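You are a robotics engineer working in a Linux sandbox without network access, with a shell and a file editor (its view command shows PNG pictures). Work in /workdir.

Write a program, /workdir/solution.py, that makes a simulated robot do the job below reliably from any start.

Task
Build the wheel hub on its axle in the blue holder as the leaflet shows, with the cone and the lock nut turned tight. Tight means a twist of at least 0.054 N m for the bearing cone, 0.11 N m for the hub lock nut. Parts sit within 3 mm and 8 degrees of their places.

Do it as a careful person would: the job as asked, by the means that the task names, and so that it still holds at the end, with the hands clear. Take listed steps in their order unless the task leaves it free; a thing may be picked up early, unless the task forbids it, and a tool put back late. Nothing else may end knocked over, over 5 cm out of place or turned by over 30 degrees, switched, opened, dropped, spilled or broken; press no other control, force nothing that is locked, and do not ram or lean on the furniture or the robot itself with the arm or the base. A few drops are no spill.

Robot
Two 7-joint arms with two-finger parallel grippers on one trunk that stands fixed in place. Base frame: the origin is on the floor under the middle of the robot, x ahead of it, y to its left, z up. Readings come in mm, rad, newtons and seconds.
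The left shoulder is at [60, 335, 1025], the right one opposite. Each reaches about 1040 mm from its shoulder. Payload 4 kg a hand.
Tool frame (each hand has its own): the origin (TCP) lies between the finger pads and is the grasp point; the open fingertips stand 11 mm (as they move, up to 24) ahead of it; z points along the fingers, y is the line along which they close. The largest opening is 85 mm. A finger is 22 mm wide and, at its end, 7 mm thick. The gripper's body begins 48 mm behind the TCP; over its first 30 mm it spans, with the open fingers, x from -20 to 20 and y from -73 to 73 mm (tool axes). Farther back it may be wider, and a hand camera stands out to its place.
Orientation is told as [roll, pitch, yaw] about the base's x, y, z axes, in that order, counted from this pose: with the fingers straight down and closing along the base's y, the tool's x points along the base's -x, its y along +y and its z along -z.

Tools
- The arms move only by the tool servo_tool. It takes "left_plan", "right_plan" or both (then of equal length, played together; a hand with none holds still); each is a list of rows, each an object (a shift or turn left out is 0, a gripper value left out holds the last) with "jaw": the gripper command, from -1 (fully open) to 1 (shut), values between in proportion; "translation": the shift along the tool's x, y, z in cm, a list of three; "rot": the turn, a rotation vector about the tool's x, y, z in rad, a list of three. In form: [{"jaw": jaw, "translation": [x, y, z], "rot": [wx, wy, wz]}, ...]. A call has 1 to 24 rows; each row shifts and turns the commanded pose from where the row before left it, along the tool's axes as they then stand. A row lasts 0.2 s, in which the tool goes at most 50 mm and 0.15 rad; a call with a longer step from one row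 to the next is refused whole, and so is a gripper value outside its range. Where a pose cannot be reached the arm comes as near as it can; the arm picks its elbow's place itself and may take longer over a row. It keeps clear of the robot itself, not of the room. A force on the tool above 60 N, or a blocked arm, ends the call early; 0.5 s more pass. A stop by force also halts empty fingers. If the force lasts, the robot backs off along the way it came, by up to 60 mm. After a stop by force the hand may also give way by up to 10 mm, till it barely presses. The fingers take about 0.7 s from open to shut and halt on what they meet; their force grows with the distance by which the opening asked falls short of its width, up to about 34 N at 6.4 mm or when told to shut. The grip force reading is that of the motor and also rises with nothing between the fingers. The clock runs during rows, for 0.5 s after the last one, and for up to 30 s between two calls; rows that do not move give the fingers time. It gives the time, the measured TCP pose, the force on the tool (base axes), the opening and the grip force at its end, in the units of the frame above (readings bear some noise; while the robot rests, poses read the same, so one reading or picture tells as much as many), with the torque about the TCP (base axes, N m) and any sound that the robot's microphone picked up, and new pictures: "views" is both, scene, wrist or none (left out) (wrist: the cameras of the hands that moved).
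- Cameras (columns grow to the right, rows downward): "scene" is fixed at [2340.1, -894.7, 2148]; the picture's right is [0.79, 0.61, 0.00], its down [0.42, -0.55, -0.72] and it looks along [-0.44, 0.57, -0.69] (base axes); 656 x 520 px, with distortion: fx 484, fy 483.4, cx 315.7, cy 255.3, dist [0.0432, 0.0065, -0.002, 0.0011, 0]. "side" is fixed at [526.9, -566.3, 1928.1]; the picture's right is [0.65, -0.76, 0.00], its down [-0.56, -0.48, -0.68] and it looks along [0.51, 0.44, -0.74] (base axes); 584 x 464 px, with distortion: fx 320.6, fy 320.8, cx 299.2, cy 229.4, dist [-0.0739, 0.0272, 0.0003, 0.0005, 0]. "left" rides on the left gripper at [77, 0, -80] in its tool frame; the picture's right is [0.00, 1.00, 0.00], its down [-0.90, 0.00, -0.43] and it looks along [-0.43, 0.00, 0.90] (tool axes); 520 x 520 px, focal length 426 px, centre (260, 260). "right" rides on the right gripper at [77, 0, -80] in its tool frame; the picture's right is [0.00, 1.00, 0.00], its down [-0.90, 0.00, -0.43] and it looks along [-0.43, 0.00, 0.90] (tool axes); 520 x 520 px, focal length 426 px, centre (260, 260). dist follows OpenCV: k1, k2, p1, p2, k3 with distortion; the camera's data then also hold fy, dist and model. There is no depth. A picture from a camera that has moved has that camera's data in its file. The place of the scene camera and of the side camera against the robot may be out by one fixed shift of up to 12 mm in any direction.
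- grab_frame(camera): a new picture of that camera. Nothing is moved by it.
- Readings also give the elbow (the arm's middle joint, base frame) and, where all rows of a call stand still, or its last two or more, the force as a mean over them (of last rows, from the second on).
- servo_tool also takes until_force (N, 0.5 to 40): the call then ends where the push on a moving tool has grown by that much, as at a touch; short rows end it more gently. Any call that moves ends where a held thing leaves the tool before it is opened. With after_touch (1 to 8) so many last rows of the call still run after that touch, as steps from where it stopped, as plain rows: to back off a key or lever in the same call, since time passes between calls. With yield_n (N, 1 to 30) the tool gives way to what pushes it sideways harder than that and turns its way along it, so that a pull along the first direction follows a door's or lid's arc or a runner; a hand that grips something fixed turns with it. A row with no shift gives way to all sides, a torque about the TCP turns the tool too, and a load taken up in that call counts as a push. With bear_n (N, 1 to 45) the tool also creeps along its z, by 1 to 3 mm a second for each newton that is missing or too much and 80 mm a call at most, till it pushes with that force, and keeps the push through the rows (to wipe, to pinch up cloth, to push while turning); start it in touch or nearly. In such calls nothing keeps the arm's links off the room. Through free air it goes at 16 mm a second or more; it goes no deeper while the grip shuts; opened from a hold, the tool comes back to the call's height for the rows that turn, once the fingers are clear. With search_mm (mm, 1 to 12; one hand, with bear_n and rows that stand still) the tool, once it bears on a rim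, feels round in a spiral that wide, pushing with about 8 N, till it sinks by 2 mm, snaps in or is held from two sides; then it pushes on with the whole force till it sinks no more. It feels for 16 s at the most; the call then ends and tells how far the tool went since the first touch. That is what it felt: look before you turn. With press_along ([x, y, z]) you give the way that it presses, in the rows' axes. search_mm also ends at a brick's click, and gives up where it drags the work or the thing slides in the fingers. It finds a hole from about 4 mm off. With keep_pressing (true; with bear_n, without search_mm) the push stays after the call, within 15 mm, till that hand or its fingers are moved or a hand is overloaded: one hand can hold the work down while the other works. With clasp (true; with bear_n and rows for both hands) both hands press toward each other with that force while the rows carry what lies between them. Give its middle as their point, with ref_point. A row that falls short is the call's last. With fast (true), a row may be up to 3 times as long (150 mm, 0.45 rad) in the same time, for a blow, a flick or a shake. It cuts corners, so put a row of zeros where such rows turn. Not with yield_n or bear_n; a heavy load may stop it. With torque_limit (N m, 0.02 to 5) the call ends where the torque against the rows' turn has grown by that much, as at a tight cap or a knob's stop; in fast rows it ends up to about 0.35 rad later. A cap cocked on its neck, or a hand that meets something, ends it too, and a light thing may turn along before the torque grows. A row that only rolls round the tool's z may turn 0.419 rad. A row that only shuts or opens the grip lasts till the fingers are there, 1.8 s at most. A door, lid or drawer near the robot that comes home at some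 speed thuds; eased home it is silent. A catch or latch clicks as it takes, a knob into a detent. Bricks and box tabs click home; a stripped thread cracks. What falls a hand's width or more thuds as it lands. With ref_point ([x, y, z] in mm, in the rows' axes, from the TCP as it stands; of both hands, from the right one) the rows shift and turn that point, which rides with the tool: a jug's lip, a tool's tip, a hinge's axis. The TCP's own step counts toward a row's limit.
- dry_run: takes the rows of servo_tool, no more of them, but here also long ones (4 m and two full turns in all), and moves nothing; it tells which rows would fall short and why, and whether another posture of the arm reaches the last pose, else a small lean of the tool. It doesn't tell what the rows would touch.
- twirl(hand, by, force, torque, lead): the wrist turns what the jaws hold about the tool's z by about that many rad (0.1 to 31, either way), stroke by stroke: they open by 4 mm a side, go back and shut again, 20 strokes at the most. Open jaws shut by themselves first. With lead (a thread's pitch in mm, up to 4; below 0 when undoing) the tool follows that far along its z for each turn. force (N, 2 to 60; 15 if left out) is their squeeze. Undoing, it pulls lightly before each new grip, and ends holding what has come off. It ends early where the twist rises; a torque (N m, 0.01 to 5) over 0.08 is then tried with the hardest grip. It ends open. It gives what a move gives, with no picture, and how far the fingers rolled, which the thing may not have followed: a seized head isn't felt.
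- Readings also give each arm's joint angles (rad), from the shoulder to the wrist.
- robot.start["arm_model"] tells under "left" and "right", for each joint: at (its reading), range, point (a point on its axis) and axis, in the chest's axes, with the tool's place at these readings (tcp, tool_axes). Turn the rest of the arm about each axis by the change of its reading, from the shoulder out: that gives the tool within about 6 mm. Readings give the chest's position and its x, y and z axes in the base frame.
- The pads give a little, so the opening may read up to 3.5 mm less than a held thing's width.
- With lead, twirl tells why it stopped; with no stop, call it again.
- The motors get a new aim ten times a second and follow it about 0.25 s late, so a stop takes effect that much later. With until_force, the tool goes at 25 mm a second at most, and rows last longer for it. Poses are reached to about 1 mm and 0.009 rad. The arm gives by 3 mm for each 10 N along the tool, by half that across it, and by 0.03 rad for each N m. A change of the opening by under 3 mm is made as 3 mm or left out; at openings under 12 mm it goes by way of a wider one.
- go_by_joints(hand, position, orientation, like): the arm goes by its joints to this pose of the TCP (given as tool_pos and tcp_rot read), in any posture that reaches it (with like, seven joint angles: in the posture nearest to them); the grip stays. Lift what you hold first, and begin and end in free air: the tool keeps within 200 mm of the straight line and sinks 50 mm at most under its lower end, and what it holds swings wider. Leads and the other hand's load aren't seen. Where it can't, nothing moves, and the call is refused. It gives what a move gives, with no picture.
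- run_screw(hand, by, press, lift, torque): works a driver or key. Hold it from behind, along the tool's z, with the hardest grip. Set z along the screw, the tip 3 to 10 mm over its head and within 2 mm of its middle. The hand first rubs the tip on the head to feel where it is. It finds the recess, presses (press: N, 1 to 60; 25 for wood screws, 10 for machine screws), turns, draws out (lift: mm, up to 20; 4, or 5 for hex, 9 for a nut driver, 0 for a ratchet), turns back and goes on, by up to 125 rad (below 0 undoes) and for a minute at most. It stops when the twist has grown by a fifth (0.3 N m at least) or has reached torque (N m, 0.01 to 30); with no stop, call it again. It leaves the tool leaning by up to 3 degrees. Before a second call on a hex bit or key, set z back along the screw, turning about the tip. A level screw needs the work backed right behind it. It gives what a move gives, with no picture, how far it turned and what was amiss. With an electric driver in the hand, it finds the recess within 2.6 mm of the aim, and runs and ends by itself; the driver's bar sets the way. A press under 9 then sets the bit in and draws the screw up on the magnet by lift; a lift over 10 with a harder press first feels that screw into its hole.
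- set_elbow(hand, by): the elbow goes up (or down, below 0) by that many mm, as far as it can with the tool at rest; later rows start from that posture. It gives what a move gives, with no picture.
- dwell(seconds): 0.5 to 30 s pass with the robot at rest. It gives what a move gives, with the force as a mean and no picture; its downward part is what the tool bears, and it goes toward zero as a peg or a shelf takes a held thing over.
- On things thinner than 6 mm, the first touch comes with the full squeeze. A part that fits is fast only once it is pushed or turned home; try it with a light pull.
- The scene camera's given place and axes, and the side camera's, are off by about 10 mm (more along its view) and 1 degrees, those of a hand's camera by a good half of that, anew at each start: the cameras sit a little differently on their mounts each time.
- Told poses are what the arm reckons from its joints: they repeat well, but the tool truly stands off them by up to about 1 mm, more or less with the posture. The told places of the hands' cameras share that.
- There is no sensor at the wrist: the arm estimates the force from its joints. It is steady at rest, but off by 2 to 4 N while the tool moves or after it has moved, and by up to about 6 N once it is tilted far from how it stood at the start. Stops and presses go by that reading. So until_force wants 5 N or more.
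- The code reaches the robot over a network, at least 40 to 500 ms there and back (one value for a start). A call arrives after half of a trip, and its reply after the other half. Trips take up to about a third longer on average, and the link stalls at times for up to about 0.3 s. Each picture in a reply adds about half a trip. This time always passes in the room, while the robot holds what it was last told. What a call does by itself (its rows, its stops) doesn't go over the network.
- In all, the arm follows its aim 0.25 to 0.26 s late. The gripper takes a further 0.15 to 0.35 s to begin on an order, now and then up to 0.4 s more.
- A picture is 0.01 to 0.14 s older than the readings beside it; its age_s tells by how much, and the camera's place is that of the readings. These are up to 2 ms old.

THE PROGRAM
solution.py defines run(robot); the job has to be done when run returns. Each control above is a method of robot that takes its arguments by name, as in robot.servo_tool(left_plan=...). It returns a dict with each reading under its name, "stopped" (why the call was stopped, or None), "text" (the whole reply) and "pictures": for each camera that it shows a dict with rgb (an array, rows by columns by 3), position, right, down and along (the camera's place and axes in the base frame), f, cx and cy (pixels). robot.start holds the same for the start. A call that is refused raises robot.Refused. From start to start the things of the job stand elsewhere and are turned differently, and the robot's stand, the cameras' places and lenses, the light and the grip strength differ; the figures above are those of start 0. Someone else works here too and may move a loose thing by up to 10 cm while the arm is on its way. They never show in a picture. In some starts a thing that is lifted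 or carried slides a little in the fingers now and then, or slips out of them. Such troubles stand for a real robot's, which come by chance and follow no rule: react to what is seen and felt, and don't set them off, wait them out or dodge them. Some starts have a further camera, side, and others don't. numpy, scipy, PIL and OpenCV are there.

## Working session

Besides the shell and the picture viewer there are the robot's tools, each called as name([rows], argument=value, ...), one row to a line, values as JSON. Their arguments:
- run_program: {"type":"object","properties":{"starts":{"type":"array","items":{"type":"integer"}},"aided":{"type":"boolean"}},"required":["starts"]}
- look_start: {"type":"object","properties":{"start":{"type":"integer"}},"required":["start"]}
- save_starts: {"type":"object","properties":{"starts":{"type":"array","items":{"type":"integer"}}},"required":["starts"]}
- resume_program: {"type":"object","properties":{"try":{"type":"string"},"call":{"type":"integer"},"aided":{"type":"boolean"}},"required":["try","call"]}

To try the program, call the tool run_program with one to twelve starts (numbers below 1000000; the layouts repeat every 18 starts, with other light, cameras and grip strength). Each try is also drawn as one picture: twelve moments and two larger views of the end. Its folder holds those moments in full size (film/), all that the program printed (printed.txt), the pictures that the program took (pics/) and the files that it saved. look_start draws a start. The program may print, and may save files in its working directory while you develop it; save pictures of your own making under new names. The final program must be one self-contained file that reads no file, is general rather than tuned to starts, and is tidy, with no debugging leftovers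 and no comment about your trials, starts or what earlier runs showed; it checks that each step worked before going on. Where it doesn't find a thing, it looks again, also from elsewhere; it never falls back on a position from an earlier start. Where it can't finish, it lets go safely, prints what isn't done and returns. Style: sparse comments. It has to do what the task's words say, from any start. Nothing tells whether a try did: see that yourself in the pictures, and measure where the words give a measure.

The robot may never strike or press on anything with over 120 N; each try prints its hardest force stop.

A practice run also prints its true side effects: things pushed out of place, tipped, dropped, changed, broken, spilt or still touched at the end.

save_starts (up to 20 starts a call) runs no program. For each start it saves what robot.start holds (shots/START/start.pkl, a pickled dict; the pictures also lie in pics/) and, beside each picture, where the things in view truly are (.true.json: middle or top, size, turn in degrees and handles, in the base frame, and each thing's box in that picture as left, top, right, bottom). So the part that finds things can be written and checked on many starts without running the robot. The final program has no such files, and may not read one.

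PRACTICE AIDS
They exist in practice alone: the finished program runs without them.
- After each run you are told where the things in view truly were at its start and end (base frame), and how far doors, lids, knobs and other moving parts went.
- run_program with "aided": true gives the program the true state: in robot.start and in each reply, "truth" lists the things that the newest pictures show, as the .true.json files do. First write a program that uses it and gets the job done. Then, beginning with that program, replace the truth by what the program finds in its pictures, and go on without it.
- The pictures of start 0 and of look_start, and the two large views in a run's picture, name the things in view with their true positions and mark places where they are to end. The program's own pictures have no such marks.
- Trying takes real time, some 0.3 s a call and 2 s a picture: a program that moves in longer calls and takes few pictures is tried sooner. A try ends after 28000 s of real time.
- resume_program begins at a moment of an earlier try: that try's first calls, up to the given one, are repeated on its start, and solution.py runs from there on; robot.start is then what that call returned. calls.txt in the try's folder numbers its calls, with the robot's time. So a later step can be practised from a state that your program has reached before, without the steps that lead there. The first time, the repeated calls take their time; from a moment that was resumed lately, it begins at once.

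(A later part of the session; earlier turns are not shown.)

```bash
                corners += [v.on_plane(p, bench) for p in pixels if beside[p[1], p[0]] > 0.55]
    rim = lines(*[((x, y, 0), end) for y in (0, 193) for x, end in
                  ((0, (210, y, 0)), (210, (420, y, 0)), (0, (0, 96.5, 265)), (420, (420, 96.5, 265)))])
    x, y, _ = grid([210, 96, 0], 12).T
    faces = np.c_[x + 210, y + 96.5, 265 - np.abs(y) * 265 / 96.5]
    inner = faces[(np.abs(x) < 195) & (faces[:, 2] > 10)][::5]
    best, points, corners = 0.0, np.zeros((0, 3)), np.array(corners)
    for yaw, ends, sides in itertools.product(np.arange(-0.6, 0.6, 0.025) if len(corners) else [], (-1, 1), (-1, 1)):
        axes = turn((heading + yaw) * UP) * [ends, sides, 1]
        score = sum(v.edges(turned(rim, axes), corners, 1.8) + 0.3 * v.share("paper", corners, inner @ axes.T)
                    - 2 * v.share("bench", corners, inner @ axes.T) for v in views)
        if score.max() > best:
            best, points = score.max(), faces @ axes.T + corners[score.argmax()]
    return points


# The parts. Heights count from a part's foot.

class Part:
    def __init__(self, name, colour, radius, hole, height, face, grip, outline):
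        """`face` is the height of the coloured ring that shows from above, `grip` where the fingers take it."""
        self.name, self.colour, self.radius, self.hole = name, colour, radius, hole
        self.height, self.face, self.grip, self.outline = height, face, grip, outline
        self.inside = circles(*[(hole + (radius - hole) * t, face, 12) for t in (0.35, 0.7)])[0]
        self.around = circle(radius * 1.15 + 2.5, face, 16)[0]

    def shade(self, view, places):
        shade = view.share(self.colour, places, self.inside) - view.share(self.colour, places, self.around)
        if self in (CONE, NUT):
            deep = view.share("black", places, circles((0.5, self.face, 2), (2.5, self.face, 6))[0])
            shade *= 1 - 0.6 * np.abs(deep - (self is CONE))
        return shade


def axle_outline(toward):
    return joined(circles((4.3, 146), (10.5, 37), (10.5, 28.5)), flanks(toward, (4, 55, 93), (4.4, 98, 144)))


def tip_outline(toward):
    return joined(circle(4.3, 0), flanks(toward, (4.4, -15, -1)))


AXLE = Part("axle", "black", 4.5, 0, 146, 146, 131, axle_outline)
AXLE.inside = np.arange(55, 140, 12)[:, None] * UP
AXLE.around = circles(*[(11, z, 4) for z in AXLE.inside[:, 2]])[0]
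RING = Part("dust ring", "orange", 16, 8.5, 5, 5, 2.5, circles((16, 5), (8.5, 5)))
CAGE = Part("ball cage", "steel", 14, 7, 7, 4, 3.5, circles((14, 4), (7, 4)))
SHELL = Part("hub shell", "steel", 28, 6.5, 66, 57, 55.5, circles((28, 57, 80), (6.6, 56), (18.5, 66)))
CONE = Part("bearing cone", "steel", 10.5, 4.8, 22, 22, 18, circles((10.4, 22), (4.7, 22)))
SPACER = Part("brass spacer", "brass", 9, 5, 5, 5, 2.5, circles((9, 5), (5, 5)))
NUT = Part("lock nut", "steel", 8.7, 5, 8, 8, 4, circles((8.9, 8), (4.8, 8)))
HOLDER_TOP = joined(circle(5, 42.5), *[rectangle(6.5, 23.5, 49, x) for x in (-12.2, 12.2)])
HOLDER = joined(HOLDER_TOP, rectangle(109, 69, 10, n=16))
# Parts stand on the bench, on a board or plate, or on a peg.
LEVELS = np.array([0.0, 10.0, 18.0])


def find(views, part, middle, span, bench):
    """The places of such parts within `span` of the middle, the surest first."""
    step = max(2.5, part.radius / 3.5)
    flat = grid([span, span, 0], step) + [middle[0], middle[1], bench]
    places = np.vstack([flat + z * UP for z in ([9] if span > 200 else LEVELS)])
    total = seen = 0
    for v in views:
        clear = v.share("clear", places, part.inside[::3]) > 0.7
        shade = np.zeros(len(places))
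        if clear.any():
            shade[clear] = part.shade(v, places[clear])
        total, seen = total + shade, seen + clear
    rough, found = total / (seen + 0.3), []
    for _ in range(6):
        if rough.max() < 0.2:
            break
        place = places[rough.argmax()]
        rough[apart(places, place) < max(15, part.radius * 1.5)] = 0
        seeing = [v for v in views if v.share("clear", place[None], part.inside[::3])[0] > 0.7]
        place, fit = locate(seeing, part.outline, place, [step, step, 9 * (len(seeing) > 1)])
        score = fit * np.mean([part.shade(v, place[None])[0] for v in seeing])
        debug("cand", part.name, place, fit, score, len(seeing))
        if score > (0.08 if part is AXLE else 0.22):
            found.append((score, place))
    return [place for _, place in sorted(found, key=lambda f: -f[0])]

E
cat > p3_arm.py <<'E'

# Moving

class Arm:
    """One arm. Its yaw is kept unwrapped, so that the last joint stays within its range."""

    def __init__(self, robot, side):
        self.robot, self.side = robot, side
        self.jaw = float(np.clip(1 - 2 * robot.start[side + "_opening"] / 85, -1, 1))
        self.note(robot.start)
        self.resync()

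    def note(self, reply):
        self.stopped = reply["stopped"]
        self.pos = np.array(reply[self.side + "_tool_pos"], float)
        self.axes = Rotation.from_euler("xyz", reply[self.side + "_tcp_rot"]).as_matrix() @ DOWN_POSE
        self.opening = reply[self.side + "_opening"]
        self.joints = reply[self.side + "_joint angles"]
        self.reply = reply

    def resync(self):
        """Takes the measured pose as the commanded one."""
        self.aim, self.aim_axes = self.pos.copy(), self.axes.copy()
        _, self.tilt, yaw = Rotation.from_matrix(self.axes @ DOWN_POSE).as_euler("xyz")
        about = outward(self.pos) - self.joints[6] - self.joints[4] * np.cos(self.joints[5])
        self.yaw = about + wrap(yaw - about)

    def play(self, rows, **options):
        for i in range(0, len(rows), 24):
            self.note(self.robot.servo_tool(**{self.side + "_plan": rows[i:i + 24]}, **options))
            if self.stopped:
                break

    def follow(self, poses, step=40.0, **options):
        """Goes through the poses (position, yaw, tilt); tells whether it came to the last."""
        rows = []
        for pos, yaw, tilt in poses:
            askew = Rotation.from_matrix(attitude(self.yaw, self.tilt).T @ self.aim_axes).as_rotvec()
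            angle = np.hypot(yaw - self.yaw, tilt - self.tilt) + np.linalg.norm(askew)
            n = int(max(1, np.ceil(np.linalg.norm(pos - self.aim) / step), np.ceil(angle / 0.14)))
            axes = [attitude(self.yaw + (yaw - self.yaw) * t, self.tilt + (tilt - self.tilt) * t)
                    @ turn(askew * (1 - t)) for t in np.linspace(0, 1, n + 1)]
            rows += [{"jaw": self.jaw, "rot": Rotation.from_matrix(a.T @ b).as_rotvec().tolist(),
                      "translation": (a.T @ (pos - self.aim) / n / 10).tolist()} for a, b in zip(axes, axes[1:])]
            self.aim, self.aim_axes, self.yaw, self.tilt = np.array(pos, float), axes[-1], yaw, tilt
        self.play(rows + [{"jaw": self.jaw}] * (0 if options else 2), **options)
        askew = Rotation.from_matrix(self.axes.T @ self.aim_axes).magnitude()
        if self.stopped or np.linalg.norm(self.pos - self.aim) > 4 or askew > 0.06:
            self.resync()
            return False
        return True

    def move(self, pos, yaw=None, tilt=None, step=40.0, **options):
        pose = np.array(pos, float), self.yaw if yaw is None else yaw, self.tilt if tilt is None else tilt
        return self.follow([pose], step, **options)

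    def settle(self, where, goal):
        """Brings a point of the tool to its goal, against the arm's small sticking."""
        for _ in range(4):
            error = goal - self.pos - self.axes @ where
            if np.linalg.norm(error) < 0.45:
                break
            self.move(self.aim + error * (0.8 if np.linalg.norm(error) < 2 else 1), step=10)

    def grip(self, opening):
        self.jaw = float(np.clip(1 - 2 * opening / 85, -1, 1))
        self.play([{"jaw": self.jaw}] * 3)
        return self.opening


def hand_points(opening):
    """Points on the fingers, the gripper, its camera and the wrist, in the tool's axes."""
    half, tip = opening / 2, tip_ahead(opening)
    boxes = [((-11, 11), (half, half + 7.5), (tip - 20, tip), 4),
             ((-11, 11), (half, half + 13), (tip - 40, tip - 20), 7),
             ((-19, 19), (half - 5, min(half + 33, 73)), (tip - 62, tip - 40), 10),
             ((-20, 20), (0, 62 + half / 4), (-95, -48), 14),
             ((-57, 40), (0, 45), (-320, -80), 25),
             ((40, 103), (0, 17), (-130, -72), 15),
             ((40, 82), (0, 46), (-175, -140), 20)]
    points = np.vstack([list(itertools.product(*[np.linspace(a, b, int((b - a) / step) + 2) for a, b in sides]))
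                        for *sides, step in boxes])
    return np.vstack([points, points * [1, -1, 1]])


def strain(pos, yaw, tilt):
    """How awkward a pose is for the left arm: 0 is easy, 100 is out of reach."""
    fingers = attitude(yaw, tilt)[:, 2]
    wrist = pos - 310 * fingers - SHOULDER
    reach = np.linalg.norm(wrist)
    slope = np.arcsin(wrist[2] / reach) - np.arccos(np.clip((reach ** 2 - 78200) / (629 * reach), -1, 1))
    forearm = np.cos(slope) * heading_vector(np.arctan2(wrist[1], wrist[0])) + np.sin(slope) * UP
    bend = np.arccos(forearm @ fingers)
    spin = abs(yaw - outward(pos))
    return (100 * (ramp(reach, 712, 738) + ramp(reach, 285, 245) + ramp(bend, 1.9, 2.05) + ramp(spin, 2.5, 3.0))
            + 15 * ramp(bend, 0.4, 0.1) + 2 * spin + max(0, reach - 738))


class Relief:
    """A height map of the bench, made of upright cylinders (x, y, radius, top) widened by a margin."""

    def __init__(self, cylinders, bench, margin):
        self.corner = np.array([-300.0, -800.0])
        self.heights = np.full((1100, 900), bench, np.float32)
        for x, y, radius, top in sorted(cylinders, key=lambda c: c[3]):
            middle = np.round(([x, y] - self.corner) * 8).astype(int)
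            cv2.circle(self.heights, middle.tolist(), int((radius + margin) * 8), float(top), -1, shift=4)

    def lowest(self, pos, points):
        """The height of `pos` at which points that ride with it would first touch."""
        column, row = np.round((pos[:2] + points[:, :2] - self.corner) / 2).astype(int).T
        return (self.heights[np.clip(row, 0, 1099), np.clip(column, 0, 899)] - points[:, 2]).max()

E
cat > p4_job.py <<'E'

# The job

class Unfinished(Exception):
    pass


class Slipped(Exception):
    pass


class Job:
    def __init__(self, robot):
        self.robot, self.arm, self.camera = robot, Arm(robot, "left"), Camera()
        self.bench = 750.0
        self.fixed, self.stack, self.loose = [], [], {}
        self.held = None

    # Getting about

    def relief(self, margin, without=None):
        cylinders = self.fixed + self.stack
        for part, places in self.loose.items():
            cylinders += [(*p[:2], max(part.radius, 10), p[2] + part.height) for p in places if p is not without]
        return Relief(cylinders, self.bench, margin)

    def check_hold(self):
        if self.held and self.arm.opening < 2 * self.held.radius - 4.5:
            raise Slipped

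    def travel(self, pos, yaw, tilt):
        """Goes to the pose, rising over what stands in the way."""
        arm, relief, points = self.arm, self.relief(16), hand_points(self.arm.opening)
        if self.held:
            points = np.vstack([points, self.foot + grid([self.held.radius + 6] * 2 + [0], 5) @ self.part_axes.T])
        n = int(max(apart(pos, arm.aim) / 10, abs(yaw - arm.yaw) / 0.07, abs(tilt - arm.tilt) / 0.07)) + 2
        path, yaws, tilts = (np.linspace(a, b, n) for a, b in ((arm.aim, pos), (arm.yaw, yaw), (arm.tilt, tilt)))
        need = np.array([relief.lowest(p, points @ attitude(y, t).T) + 14 for p, y, t in zip(path, yaws, tilts)])
        steps = np.abs(np.arange(n) - np.arange(n)[:, None])
        path[:, 2] = np.maximum(path[:, 2], (need - 12 * np.maximum(steps - 2, 0)).max(1))
        poses = [(path[i], yaws[i], tilts[i]) for i in sorted({*range(0, n, 2), n - 1})] + [(pos, yaw, tilt)]
        if path[0, 2] > arm.aim[2] + 10:
            arm.follow(poses[:1], 25)
            self.check_hold()
        arrived = arm.follow(poses[1:])
        self.check_hold()
        return arrived

    def picture(self):
        return View(self.robot.grab_frame(camera="left")["pictures"]["left"], self.camera, self.arm.opening)

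    def look(self, eye, yaw, tilt):
        """A picture with the camera at `eye`, or as little above it as is safe."""
        axes = attitude(yaw, tilt)
        pos = eye - axes @ CAMERA_AT
        pos[2] = max(pos[2], self.relief(16).lowest(pos, hand_points(self.arm.opening) @ axes.T) + 14)
        self.travel(pos, yaw, tilt)
        return self.picture()

    def inspect(self, target, yaw, tilt, distance=170):
        """Two close pictures of a point, from the left and the right."""
        axes = attitude(yaw, tilt)
        eye = target - axes @ CAMERA_AXES[:, 2] * distance + 40 * heading_vector(yaw) * tilt / LEAN
        return [self.look(eye + side * axes[:, 1], yaw, tilt) for side in (45, -45)]

    def easy_yaw(self, point, tilt):
        return min(outward(point) + np.arange(-2.0, 2.01, 0.25), key=lambda yaw: strain(point, yaw, tilt))

    # Finding things

    def overview(self):
        self.arm.grip(85)
        views = []
        for along in (270, 110, -50, -210):
            eye = self.holder + along * heading_vector(self.heading) + 410 * UP
            views.append(self.look(eye, outward(eye), LEAN))
        return views

    def map_bench(self):
        arm, start = self.arm, self.robot.start
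        Arm(self.robot, "right").move([380, -450, 1100])
        views = [View(start["pictures"]["left"], self.camera, arm.opening)]
        arm.move([*arm.aim[:2], max(arm.aim[2], 1055)])
        for angle in (-0.4, 0.4, 1.0, -0.9):
            if spot_holder(views, self.bench):
                break
            pos = SHOULDER + 600 * heading_vector(angle) + 35 * UP
            arm.move(pos, outward(pos), LEAN)
            views.append(self.picture())
        if not spot_holder(views, self.bench):
            raise Unfinished("the blue holder is not in sight")
        middle, _ = spot_holder(views, self.bench)
        pos = SHOULDER + min(610, apart(middle, SHOULDER)) * heading_vector(outward(middle) - np.pi) + 30 * UP
        for spin in np.array([2.2, 1.1, 0]) * np.sign(arm.yaw - outward(arm.aim)):
            arm.move(pos, outward(pos) + spin, 0)
            views.append(self.picture())
        self.holder, heading = spot_holder(views, self.bench)
        left = outward(self.holder) - np.pi / 2
        self.heading = left + wrap(heading - left, np.pi)
        above = self.overview()
        views += above
        self.bench, agreeing = calibrate(views, self.camera, self.bench)
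        if agreeing < 100:
            raise Unfinished("the hand's camera could not be calibrated")
        pixels = np.vstack([v.logs[::4, ::4].reshape(-1, 3) for v in above])
        self.camera.bench_colour = np.median(pixels[pixels[:, 1] > 0.15], axis=0)
        self.holder, _ = spot_holder(views, self.bench)
        for span in (14, 2):
            self.holder, fit = locate(above[1:], HOLDER, self.holder, [span, span, 0], turn(self.heading * UP))
            self.heading = best_turn(above[1:], HOLDER, self.holder, self.heading + np.arange(-0.12, 0.12, 0.01))
        debug("holder", self.holder, fit, np.degrees(self.heading), self.camera.mount, agreeing)
        if fit < 0.2:
            raise Unfinished("the holder's jaws were not made out")
        self.base = self.holder + 27 * UP
        self.fixed = [(*p[:2], 9, p[2] + 12) for p in find_leaflet(views, self.bench, self.heading)]
        debug("leaflet", np.mean(self.fixed, 0))
        plate = self.holder + grid([48, 24, 0], 12) @ turn(self.heading * UP).T
        self.fixed += [(*p[:2], 10, self.bench + 13) for p in plate] + [(*self.holder[:2], 19, self.bench + 49)]
        self.take_stock(above)

    def take_stock(self, views):
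        for part in (AXLE, RING, CAGE, SHELL, CONE, SPACER, NUT):
            places = [p for p in find(views, part, self.holder, 420, self.bench) if apart(p, self.holder) > 22]
            self.loose[part] = places[:self.wanted.count(part)]
        debug("stock", {p.name: v for p, v in self.loose.items()})

    # Picking up

    def grip_pose(self, part, place, yaw, tilt):
        width = 2 * part.radius
        point = np.array([-3 * tilt / LEAN, 0, tip_ahead(width) - {AXLE: 12, SHELL: 11}.get(part, 5)])
        return place + part.grip * UP - attitude(yaw, tilt) @ point

    def plan_grip(self, part, place, tilts, failed, flats=None):
        """The (cost, yaw, tilt) of the best way to take the part."""
        tight, roomy = self.relief(2.5, place), self.relief(9, place)
        points = np.vstack([hand_points(2 * part.radius + gap) for gap in (0, 14)])
        yaws = outward(place) + np.arange(-2.6, 2.61, 0.13)
        if flats is not None:
            yaws = np.unique(np.round(yaws - wrap(yaws + np.pi / 2 - flats, np.pi / 3), 3))
        ways = []
        for yaw, tilt in itertools.product(yaws, tilts):
            pos, riding = self.grip_pose(part, place, yaw, tilt), points @ attitude(yaw, tilt).T
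            cost = strain(pos + 25 * UP, yaw, tilt) + 20 * abs(tilt - tilts[0])
            cost += 80 * ramp(tight.lowest(pos, riding) - pos[2], 0, 8) + 15 * ramp(roomy.lowest(pos, riding) - pos[2], -2, 20)
            cost += sum(25 * ramp(abs(yaw - other), 0.7, 0.2) for other in failed)
            ways.append((cost, yaw, tilt))
        return min(ways)

    def close_look(self, part, place, yaw, tilt):
        """Looks for the part near where it was seen last; gives its place, and the pictures."""
        self.arm.grip(max(60, 2 * part.radius + 24))
        top = place + (110 if part is AXLE else part.face) * UP
        views = self.inspect(top, yaw, tilt, 200 if part is AXLE else 160 + 1.5 * part.radius)
        others = [p for p in self.loose[part] if p is not place] + [self.holder]
        places = [p for p in find(views, part, place, 120, self.bench) if all(apart(p, o) > 22 for o in others)]
        if not places:
            return None, views
        found = min(places, key=lambda p: apart(p, place))
        found[2] = self.bench + LEVELS[np.abs(self.bench + LEVELS - found[2]).argmin()]
        return locate(views, part.outline, found, [2.5, 2.5, 0])[0], views

    def fetch(self, part, tilts):
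        """Finds such a part and lifts it."""
        arm, failed = self.arm, []
        for _ in range(8):
            if not self.loose[part]:
                self.take_stock(self.overview())
                continue
            place = min(self.loose[part], key=lambda p: self.plan_grip(part, p, tilts, failed)[0])
            _, yaw, tilt = self.plan_grip(part, place, tilts, failed)
            found, views = self.close_look(part, place, yaw, tilt)
            debug("close", part.name, place, found)
            if found is None:
                self.loose[part] = []
                continue
            moved = apart(found, place) > 15
            place[:] = found
            if moved:
                continue
            flats = best_turn(views, hexagon(17, 8), place, np.arange(0, np.pi / 3, 0.03)) if part is NUT else None
            cost, yaw, tilt = self.plan_grip(part, place, tilts, failed, flats)
            debug("grip", cost, yaw - outward(place), tilt)
            if part is AXLE:
                block = best_turn(views, rectangle(70, 70, 0), place, self.heading + np.arange(-0.78, 0.78, 0.02))
                self.axle_yaw = yaw + self.heading - block
                debug("block", np.degrees(block))
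            if self.take(part, place, yaw, tilt):
                return
            failed.append(yaw)
        raise Unfinished(f"the {part.name} could not be found or picked up")

    def take(self, part, place, yaw, tilt):
        arm, width = self.arm, 2 * part.radius
        pos = self.grip_pose(part, place, yaw, tilt)
        hover = pos + (part.height - part.grip + 22) * UP
        arm.grip(width + 14)
        if not self.travel(hover, yaw, tilt):
            return False
        arm.settle(np.zeros(3), hover)
        arm.move(arm.aim + pos - hover, step=3, until_force=10)
        debug("down", arm.pos - pos, arm.stopped)
        if arm.pos[2] > pos[2] + 3 or not width - 4 < arm.grip(0) < width + 3:
            debug("missed", arm.opening)
            arm.grip(width + 14)
            arm.move(hover, step=10)
            return False
        self.held, self.foot, self.part_axes = part, arm.axes.T @ (place - arm.pos), arm.axes.T @ turn(yaw * UP)
        self.loose[part] = [p for p in self.loose[part] if p is not place]
        if place[2] > self.bench + 14 or part is AXLE:
            self.fixed.append((*place[:2], 9, self.bench + 26))
        arm.follow([(arm.aim + lift * UP, yaw, tilt) for lift in (2, 5, 9, 14, 20, 27, 35)])
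        self.check_hold()
        return True

    def measure_hold(self):
        """Sees how the part really lies in the fingers; gives the tilt of the tool that holds it upright."""
        part, view = self.held, self.picture()
        middle = self.foot + self.part_axes[:, 2] * part.grip
        fits = []
        for pitch in np.arange(-0.24, 0.241, 0.015 if part is AXLE else 0.04):
            axes = turn([0, pitch, 0]) @ self.part_axes
            guess = view.tcp + view.tool_axes @ (middle - axes[:, 2] * part.grip)
            place, fit = locate([view], part.outline, guess, [6, 1.2, 6], view.tool_axes @ axes)
            shift = np.linalg.norm(place - guess)
            fits.append((fit - 0.25 * abs(pitch) - 0.006 * shift, place, axes, fit, pitch, place - guess))
        _, place, axes, fit, pitch, shift = max(fits, key=lambda f: f[0])
        debug("hold", part.name, fit, pitch, shift, self.arm.opening)
        self.foot, self.part_axes = view.tool_axes.T @ (place - view.tcp), axes
        return np.arctan2(axes[0, 2], -axes[2, 2])

    def foot_now(self):
        return self.arm.pos + self.arm.axes @ self.foot

    def carry(self, goal, yaw, tilt):
        return self.travel(goal - attitude(yaw, tilt) @ self.foot, yaw, tilt)

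    def lower(self, goal, step=1.2, force=8):
        """Lowers the held part's foot to the goal, or till it touches; gives how far it stays above."""
        self.arm.move(self.arm.aim + goal - self.foot_now(), step=step, until_force=force)
        self.check_hold()
        debug("lower", self.foot_now() - goal, self.foot_now()[2] - self.base[2], self.arm.stopped)
        return self.foot_now()[2] - goal[2]

    def wiggle(self, radius):
        """Circles the held part under a light push, so that it finds its seat."""
        arm = self.arm
        round_trip = [radius * t * heading_vector(4 * np.pi * t) for t in np.linspace(0, 1, 20)]
        poses = [(arm.aim + shift, arm.yaw, arm.tilt) for shift in round_trip + [np.zeros(3)]]
        arm.follow(poses, bear_n=6, press_along=(-UP @ arm.aim_axes).tolist())
        arm.resync()
        self.check_hold()
        debug("wiggle", self.foot_now() - self.base, self.arm.stopped)

    def let_go(self, rise):
        width, self.held = 2 * self.held.radius, None
        self.arm.grip(width + 14)
        self.arm.move(self.arm.aim + rise * UP, step=15)

    def engage(self, mouth, yaw, depth):
        """Brings the held part's foot in at `mouth`, by `depth`; raises it and tries round about if it stands on a rim."""
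        arm = self.arm
        shifts = [np.zeros(3)] * 2 + [r * heading_vector(a) for r in (1.8, 3.2) for a in np.arange(6) * np.pi / 3]
        for shift in shifts:
            self.carry(mouth + 20 * UP + 40 * heading_vector(yaw), yaw, arm.tilt)
            tilt = self.measure_hold()
            self.carry(mouth + shift + 4 * UP, yaw, tilt)
            arm.settle(self.foot, mouth + shift + 3 * UP)
            self.check_hold()
            if self.lower(mouth + shift - depth * UP) < depth - 5:
                return
            arm.move(arm.aim + 8 * UP, step=4)
        raise Unfinished(f"the {self.held.name} would not go on")

    # The steps

    def set_axle(self):
        arm = self.arm
        arm.grip(60)
        views = self.inspect(self.holder + 44 * UP, outward(self.holder), 0.0)
        self.holder, fit = locate(views, HOLDER_TOP, self.holder, [3, 3, 0], turn(self.heading * UP))
        self.base = self.holder + 27 * UP
        debug("bore", self.holder, fit)
        self.fetch(AXLE, [0.0])
        yaw = outward(self.holder) + wrap(self.axle_yaw - outward(self.holder), np.pi / 3)
        self.engage(self.base + 17 * UP, yaw, 10)
        for twist in (0.16, 0.16, -0.48, -0.16, -0.16, -0.16, -0.16, -0.16, 0):
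            if self.lower(self.base - 3 * UP) < 5.5:
                break
            arm.move(arm.aim + 3 * UP, step=3)
            axes = attitude(arm.yaw + twist, arm.tilt)
            arm.move(arm.aim + (arm.aim_axes - axes) @ self.foot, arm.yaw + twist)
        else:
            raise Unfinished("the axle's nut would not go between the jaws")
        self.let_go(35)
        self.stack = [(*self.base[:2], 6, self.base[2] + 146), (*self.base[:2], 11, self.base[2] + 45)]
        self.tip = self.base + 146 * UP
        self.view_stack()

    def view_stack(self):
        """Two pictures of the hub, from which the axle's tip is measured anew."""
        self.arm.grip(60)
        views = self.inspect(self.tip - 25 * UP, self.easy_yaw(self.tip, LEAN), LEAN, 185)
        tip, fit = locate(views, tip_outline, self.base + 146 * UP, [3, 3, 3])
        debug("tip", tip - self.base, fit)
        self.tip = tip
        return views

    def on_axis(self, height):
        return self.base + (self.tip - self.base) * [height / 146, height / 146, 0] + height * UP

    def height_of(self, part, views, expected):
        place, fit = locate(views, part.outline, self.on_axis(expected + 3), [3, 3, 7])
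        debug("seen", part.name, place - self.on_axis(expected), fit)
        return place[2] - self.base[2]

    def slip_on(self, part, seat, release=None):
        """Puts a part over the axle and lowers it to its seat, or to `release` where the fingers cannot follow."""
        self.fetch(part, [LEAN] if seat < 45 and part is not SHELL else [LEAN, 0.25, 0.0, 0.65])
        self.engage(self.tip, self.easy_yaw(self.tip, LEAN), 14 if part is SHELL else 10)
        end = release or seat
        if end < 120:
            self.lower(self.on_axis(end + 12), step=4, force=10)
        if self.lower(self.on_axis(end - 2.5)) > 4.5:
            self.wiggle(1.5)
        self.let_go(min(45, 160 - end))
        self.stack.append((*self.base[:2], part.radius + 1, self.base[2] + seat + part.height))
        self.height_of(part, self.view_stack(), seat)

    def screw_down(self, part, seat, torque):
        arm, stops = self.arm, 0
        pos = self.on_axis(seat + part.height - 5.5) + tip_ahead(2 * part.radius) * UP
        arm.grip(2 * part.radius + 12)
        self.travel(pos + 35 * UP, outward(pos), 0.0)
        for _ in range(14):
            arm.move(pos, tilt=0.0, step=8)
            arm.settle(np.zeros(3), pos)
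            arm.note(self.robot.twirl(hand="left", by=2 * np.pi, lead=1.0, torque=torque))
            arm.jaw = 1 - 2 * arm.opening / 85
            arm.resync()
            debug("twirl", arm.pos - pos, arm.yaw - outward(pos), arm.opening, arm.stopped, extra(arm.reply))
            stops = stops + 1 if arm.stopped and "twist" in arm.stopped else 0
            if stops == 2:
                break
        else:
            raise Unfinished(f"the {part.name} did not come tight")
        arm.move(arm.aim + 40 * UP, step=15)
        self.height_of(part, self.view_stack(), seat)

    def build(self):
        self.wanted = [AXLE, RING, CAGE, SHELL, CAGE, RING, CONE, SPACER, NUT]
        self.map_bench()
        self.set_axle()
        self.slip_on(RING, 37)
        self.slip_on(CAGE, 42.5)
        self.slip_on(SHELL, 39.7)
        self.slip_on(CAGE, 96, 110.5)
        self.slip_on(RING, 103, 111.5)
        self.slip_on(CONE, 99)
        self.screw_down(CONE, 95, 0.14)
        self.slip_on(SPACER, 117, 122.5)
        self.slip_on(NUT, 128)
        self.screw_down(NUT, 122, 0.17)


def run(robot):
    Job(robot).build()
E
cat > dev.py <<'E'


import pickle, time, os
np.set_printoptions(precision=2, suppress=True, linewidth=220)
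_S = {"n": 0, "calls": 0, "truth": {}, "clock": 0}
def debug(*a):
    if a[0] == "cand" and a[4] < 0.1: return
    print(f"[{_S['calls']} {_S['clock']:.0f}s]", *[round(float(x), 3) if isinstance(x, (float, np.floating)) else x for x in a])
def extra(r):
    return [l for l in r["text"].split("\n") if not l.startswith(("left", "right", "chest", "head", "clock", "stopped"))]
class _Robot:
    def __init__(s, r): s.r, s.start, s.Refused = r, r.start, r.Refused
    def __getattr__(s, n):
        f = getattr(s.r, n)
        def g(**k):
            out = f(**k); _S["calls"] += 1; _S["clock"] = out.get("clock") or _S["clock"]
            if out.get("stopped") and "until_force" not in k and n != "twirl": debug("STOP", n, out["stopped"])
            if n == "servo_tool" and extra(out) not in ([], [""]): debug("TEXT", extra(out))
            t = out.get("truth")
            if n == "grab_frame" and t:
                t = t["things"] if isinstance(t, dict) else t
                for x in t:
                    key = (x["name"], *x["centre"], x["tilt"])
                    if key not in _S["truth"]:
                        _S["truth"][key] = 1
                        if _S["n"] > 8: debug("   T", x["name"], x["centre"], x["yaw"], x["tilt"], x["foot_top_z"])
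            return out
        return g
_picture = Job.picture
def picture(self):
    v = _picture(self); _S["n"] += 1
    pickle.dump(dict(pic=dict(rgb=cv2.imencode(".png", v.rgb)[1], f=v.f, cx=v.centre[0], cy=v.centre[1], position=v.told_at, right=v.told_axes[:, 0], down=v.told_axes[:, 1], along=v.told_axes[:, 2]),
                     opening=v.opening, mount=self.camera.mount, colour=self.camera.bench_colour, bench=self.bench, base=getattr(self, "base", None), held=self.held and self.held.name,
                     foot=getattr(self, "foot", None), part_axes=getattr(self, "part_axes", None)), open(f"v{_S['calls']:03d}.pkl", "wb"))
    return v
Job.picture = picture
_follow = Arm.follow
def follow(self, poses, *a, **k):
    ok = _follow(self, poses, *a, **k)
    if not ok and not k: debug("SHORT", self.pos - poses[-1][0], self.yaw - poses[-1][1], self.tilt - poses[-1][2], np.array(self.joints))
    return ok
Arm.follow = follow
_run = run
def run(robot):
    t = time.time()
    try: _run(_Robot(robot))
    finally: debug("END", time.time() - t)
E
cat > mk.sh <<'E'
#!/bin/sh
cd /workdir && cat p1_geo.py p2_see.py p3_arm.py p4_job.py > lib.py && cat lib.py dev.py $1 > solution.py && python3 -c "import solution"
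E
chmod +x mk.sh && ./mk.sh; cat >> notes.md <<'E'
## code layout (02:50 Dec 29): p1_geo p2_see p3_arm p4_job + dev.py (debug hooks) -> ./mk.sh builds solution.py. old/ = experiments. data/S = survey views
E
```

```text
(no output)
```

run_program(starts=[3], aided=true)

```text
start 3: the program ran to its end; ended at 935 s after 364 calls; force stops 0; side effects: none; picture: runs/022_start3/film.png
truly, at the start (base frame, mm): hub axle middle [586.0, 219.0, 833.0], turned -96.0 degrees; dust ring middle [618.0, -77.0, 770.0], turned -102.0 degrees; ball cage middle [667.0, -88.0, 771.0], turned -102.0 degrees; hub shell middle [563.0, 127.0, 783.0], turned 154.0 degrees; ball cage middle [656.0, -137.0, 771.0], turned -102.0 degrees; dust ring middle [607.0, -126.0, 770.0], turned -102.0 degrees; brass spacer middle [597.0, -175.0, 770.0], turned -102.0 degrees; bearing cone middle [560.0, 26.0, 761.0], turned 83.0 degrees; hub lock nut middle [646.0, -186.0, 772.0], turned -102.0 degrees; axle block middle [586.0, 219.0, 764.0], turned -96.0 degrees; hub parts board middle [656.0, -137.0, 762.0], turned -102.0 degrees; leaflet middle [688.0, 522.0, 883.0], turned -77.0 degrees; hand brush middle [750.0, -350.0, 789.0], turned 5.0 degrees
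truly, at the end (base frame, mm): hub axle middle [665.0, 80.0, 850.0], turned -94.0 degrees; dust ring middle [665.0, 81.0, 883.0], turned -103.0 degrees; hub shell middle [665.0, 81.0, 850.0], turned 112.0 degrees; brass spacer middle [665.0, 80.0, 897.0], turned -82.0 degrees; bearing cone middle [665.0, 80.0, 883.0], turned -125.0 degrees; hub lock nut middle [665.0, 80.0, 903.0], turned -123.0 degrees; axle block middle [586.0, 219.0, 764.0], turned -96.0 degrees; hub parts board middle [657.0, -135.0, 762.0], turned -102.0 degrees; leaflet middle [688.0, 522.0, 883.0], turned -77.0 degrees
acer 0.821 0.0 [ 1.05 -0.6  -1.  ] 17.9
[288 625s] lower [ 0.5   0.02 -0.95] 133.199 None
[289 628s] lower [ 0.33 -0.35 -0.  ] 119.999 None
[294 635s]    T brass spacer [665.0, 80.0, 897.0] -83.0 0 [894.0, 899.0]
[296 637s] tip [  0.     0.35 144.45] 0.643
[296 637s] seen brass spacer [ 0.15 -0.14 -1.55] 0.558
[301 645s] cand lock nut [ 645.61 -182.84  767.72] 0.68 0.637 2
[301 645s] close lock nut [ 645.26 -183.64  767.37] [ 645.46 -182.69  768.27]
[301 645s] grip 1.008 0.5 0.47
[304 652s] down [ 0.55 -0.49 -0.11] None
[308 660s]    T hub lock nut [629.0, 96.0, 945.0] -113.0 0 [941.0, 949.0]
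[308 660s] hold lock nut 0.533 0.04 [ 0.36 -0.53  0.32] 16.9
[314 670s] lower [-0.43  0.64 -0.32] 134.125 None
[315 672s] lower [-0.42 -0.47  2.93] 128.425 None
[320 679s]    T hub axle [664.0, 80.0, 850.0] -95.0 0 [777.0, 923.0]
[320 679s]    T dust ring [664.0, 81.0, 883.0] -106.0 0 [880.0, 885.0]
[320 679s]    T ball cage [664.0, 81.0, 876.0] -102.0 0 [873.0, 880.0]
[320 679s]    T hub shell [665.0, 81.0, 850.0] 111.0 0 [817.0, 883.0]
[320 679s]    T ball cage [664.0, 80.0, 823.0] -70.0 0 [820.0, 827.0]
[320 679s]    T dust ring [664.0, 80.0, 816.0] -72.0 0 [814.0, 819.0]
[320 679s]    T brass spacer [664.0, 80.0, 897.0] -83.0 0 [894.0, 899.0]
[320 679s]    T bearing cone [664.0, 80.0, 883.0] -126.0 0 [872.0, 894.0]
[320 679s]    T hub lock nut [664.0, 80.0, 909.0] -113.0 0 [905.0, 913.0]
[322 681s] tip [ -0.5   0.8 145.1] 0.55
[322 681s] seen lock nut [-0.36 -0.63 -0.95] 0.392
[330 724s] twirl [ 0.22 -1.45 -1.17] -0.002 26.0 None ['fingers rolled: 6.283', 'strokes: 4']
[336 761s] twirl [-0.08 -0.85 -1.07] 0.0 26.0 None ['fingers rolled: 6.283', 'strokes: 4']
[338 794s] twirl [-0.38 -1.15 -0.67] 0.0 26.5 None ['fingers rolled: 6.283', 'strokes: 4']
[344 832s] twirl [-0.28 -1.15 -1.47] -0.003 26.5 None ['fingers rolled: 6.283', 'strokes: 4']
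[350 870s] twirl [-0.38 -0.25 -0.67] -0.006 26.5 None ['fingers rolled: 6.283', 'strokes: 4']
[353 902s] twirl [ 0.32 -0.35 -1.07] -2.499 26.5 the twist at the wrist rose to the torque asked for ['fingers rolled: 5.533', 'strokes: 4']
[358 927s] twirl [0.42 0.15 0.13] 0.478 29.1 the twist at the wrist rose to the torque asked for ['fingers rolled: 0.035', 'strokes: 2']
[362 933s]    T dust ring [665.0, 81.0, 883.0] -103.0 0 [880.0, 885.0]
[362 933s]    T hub lock nut [665.0, 80.0, 903.0] -123.0 0 [899.0, 907.0]
[364 935s] tip [  0.15   0.5  144.85] 0.548
[364 935s] seen lock nut [-0.35 -0.14 -0.45] 0.425
[364 935s] END 1403.453
```

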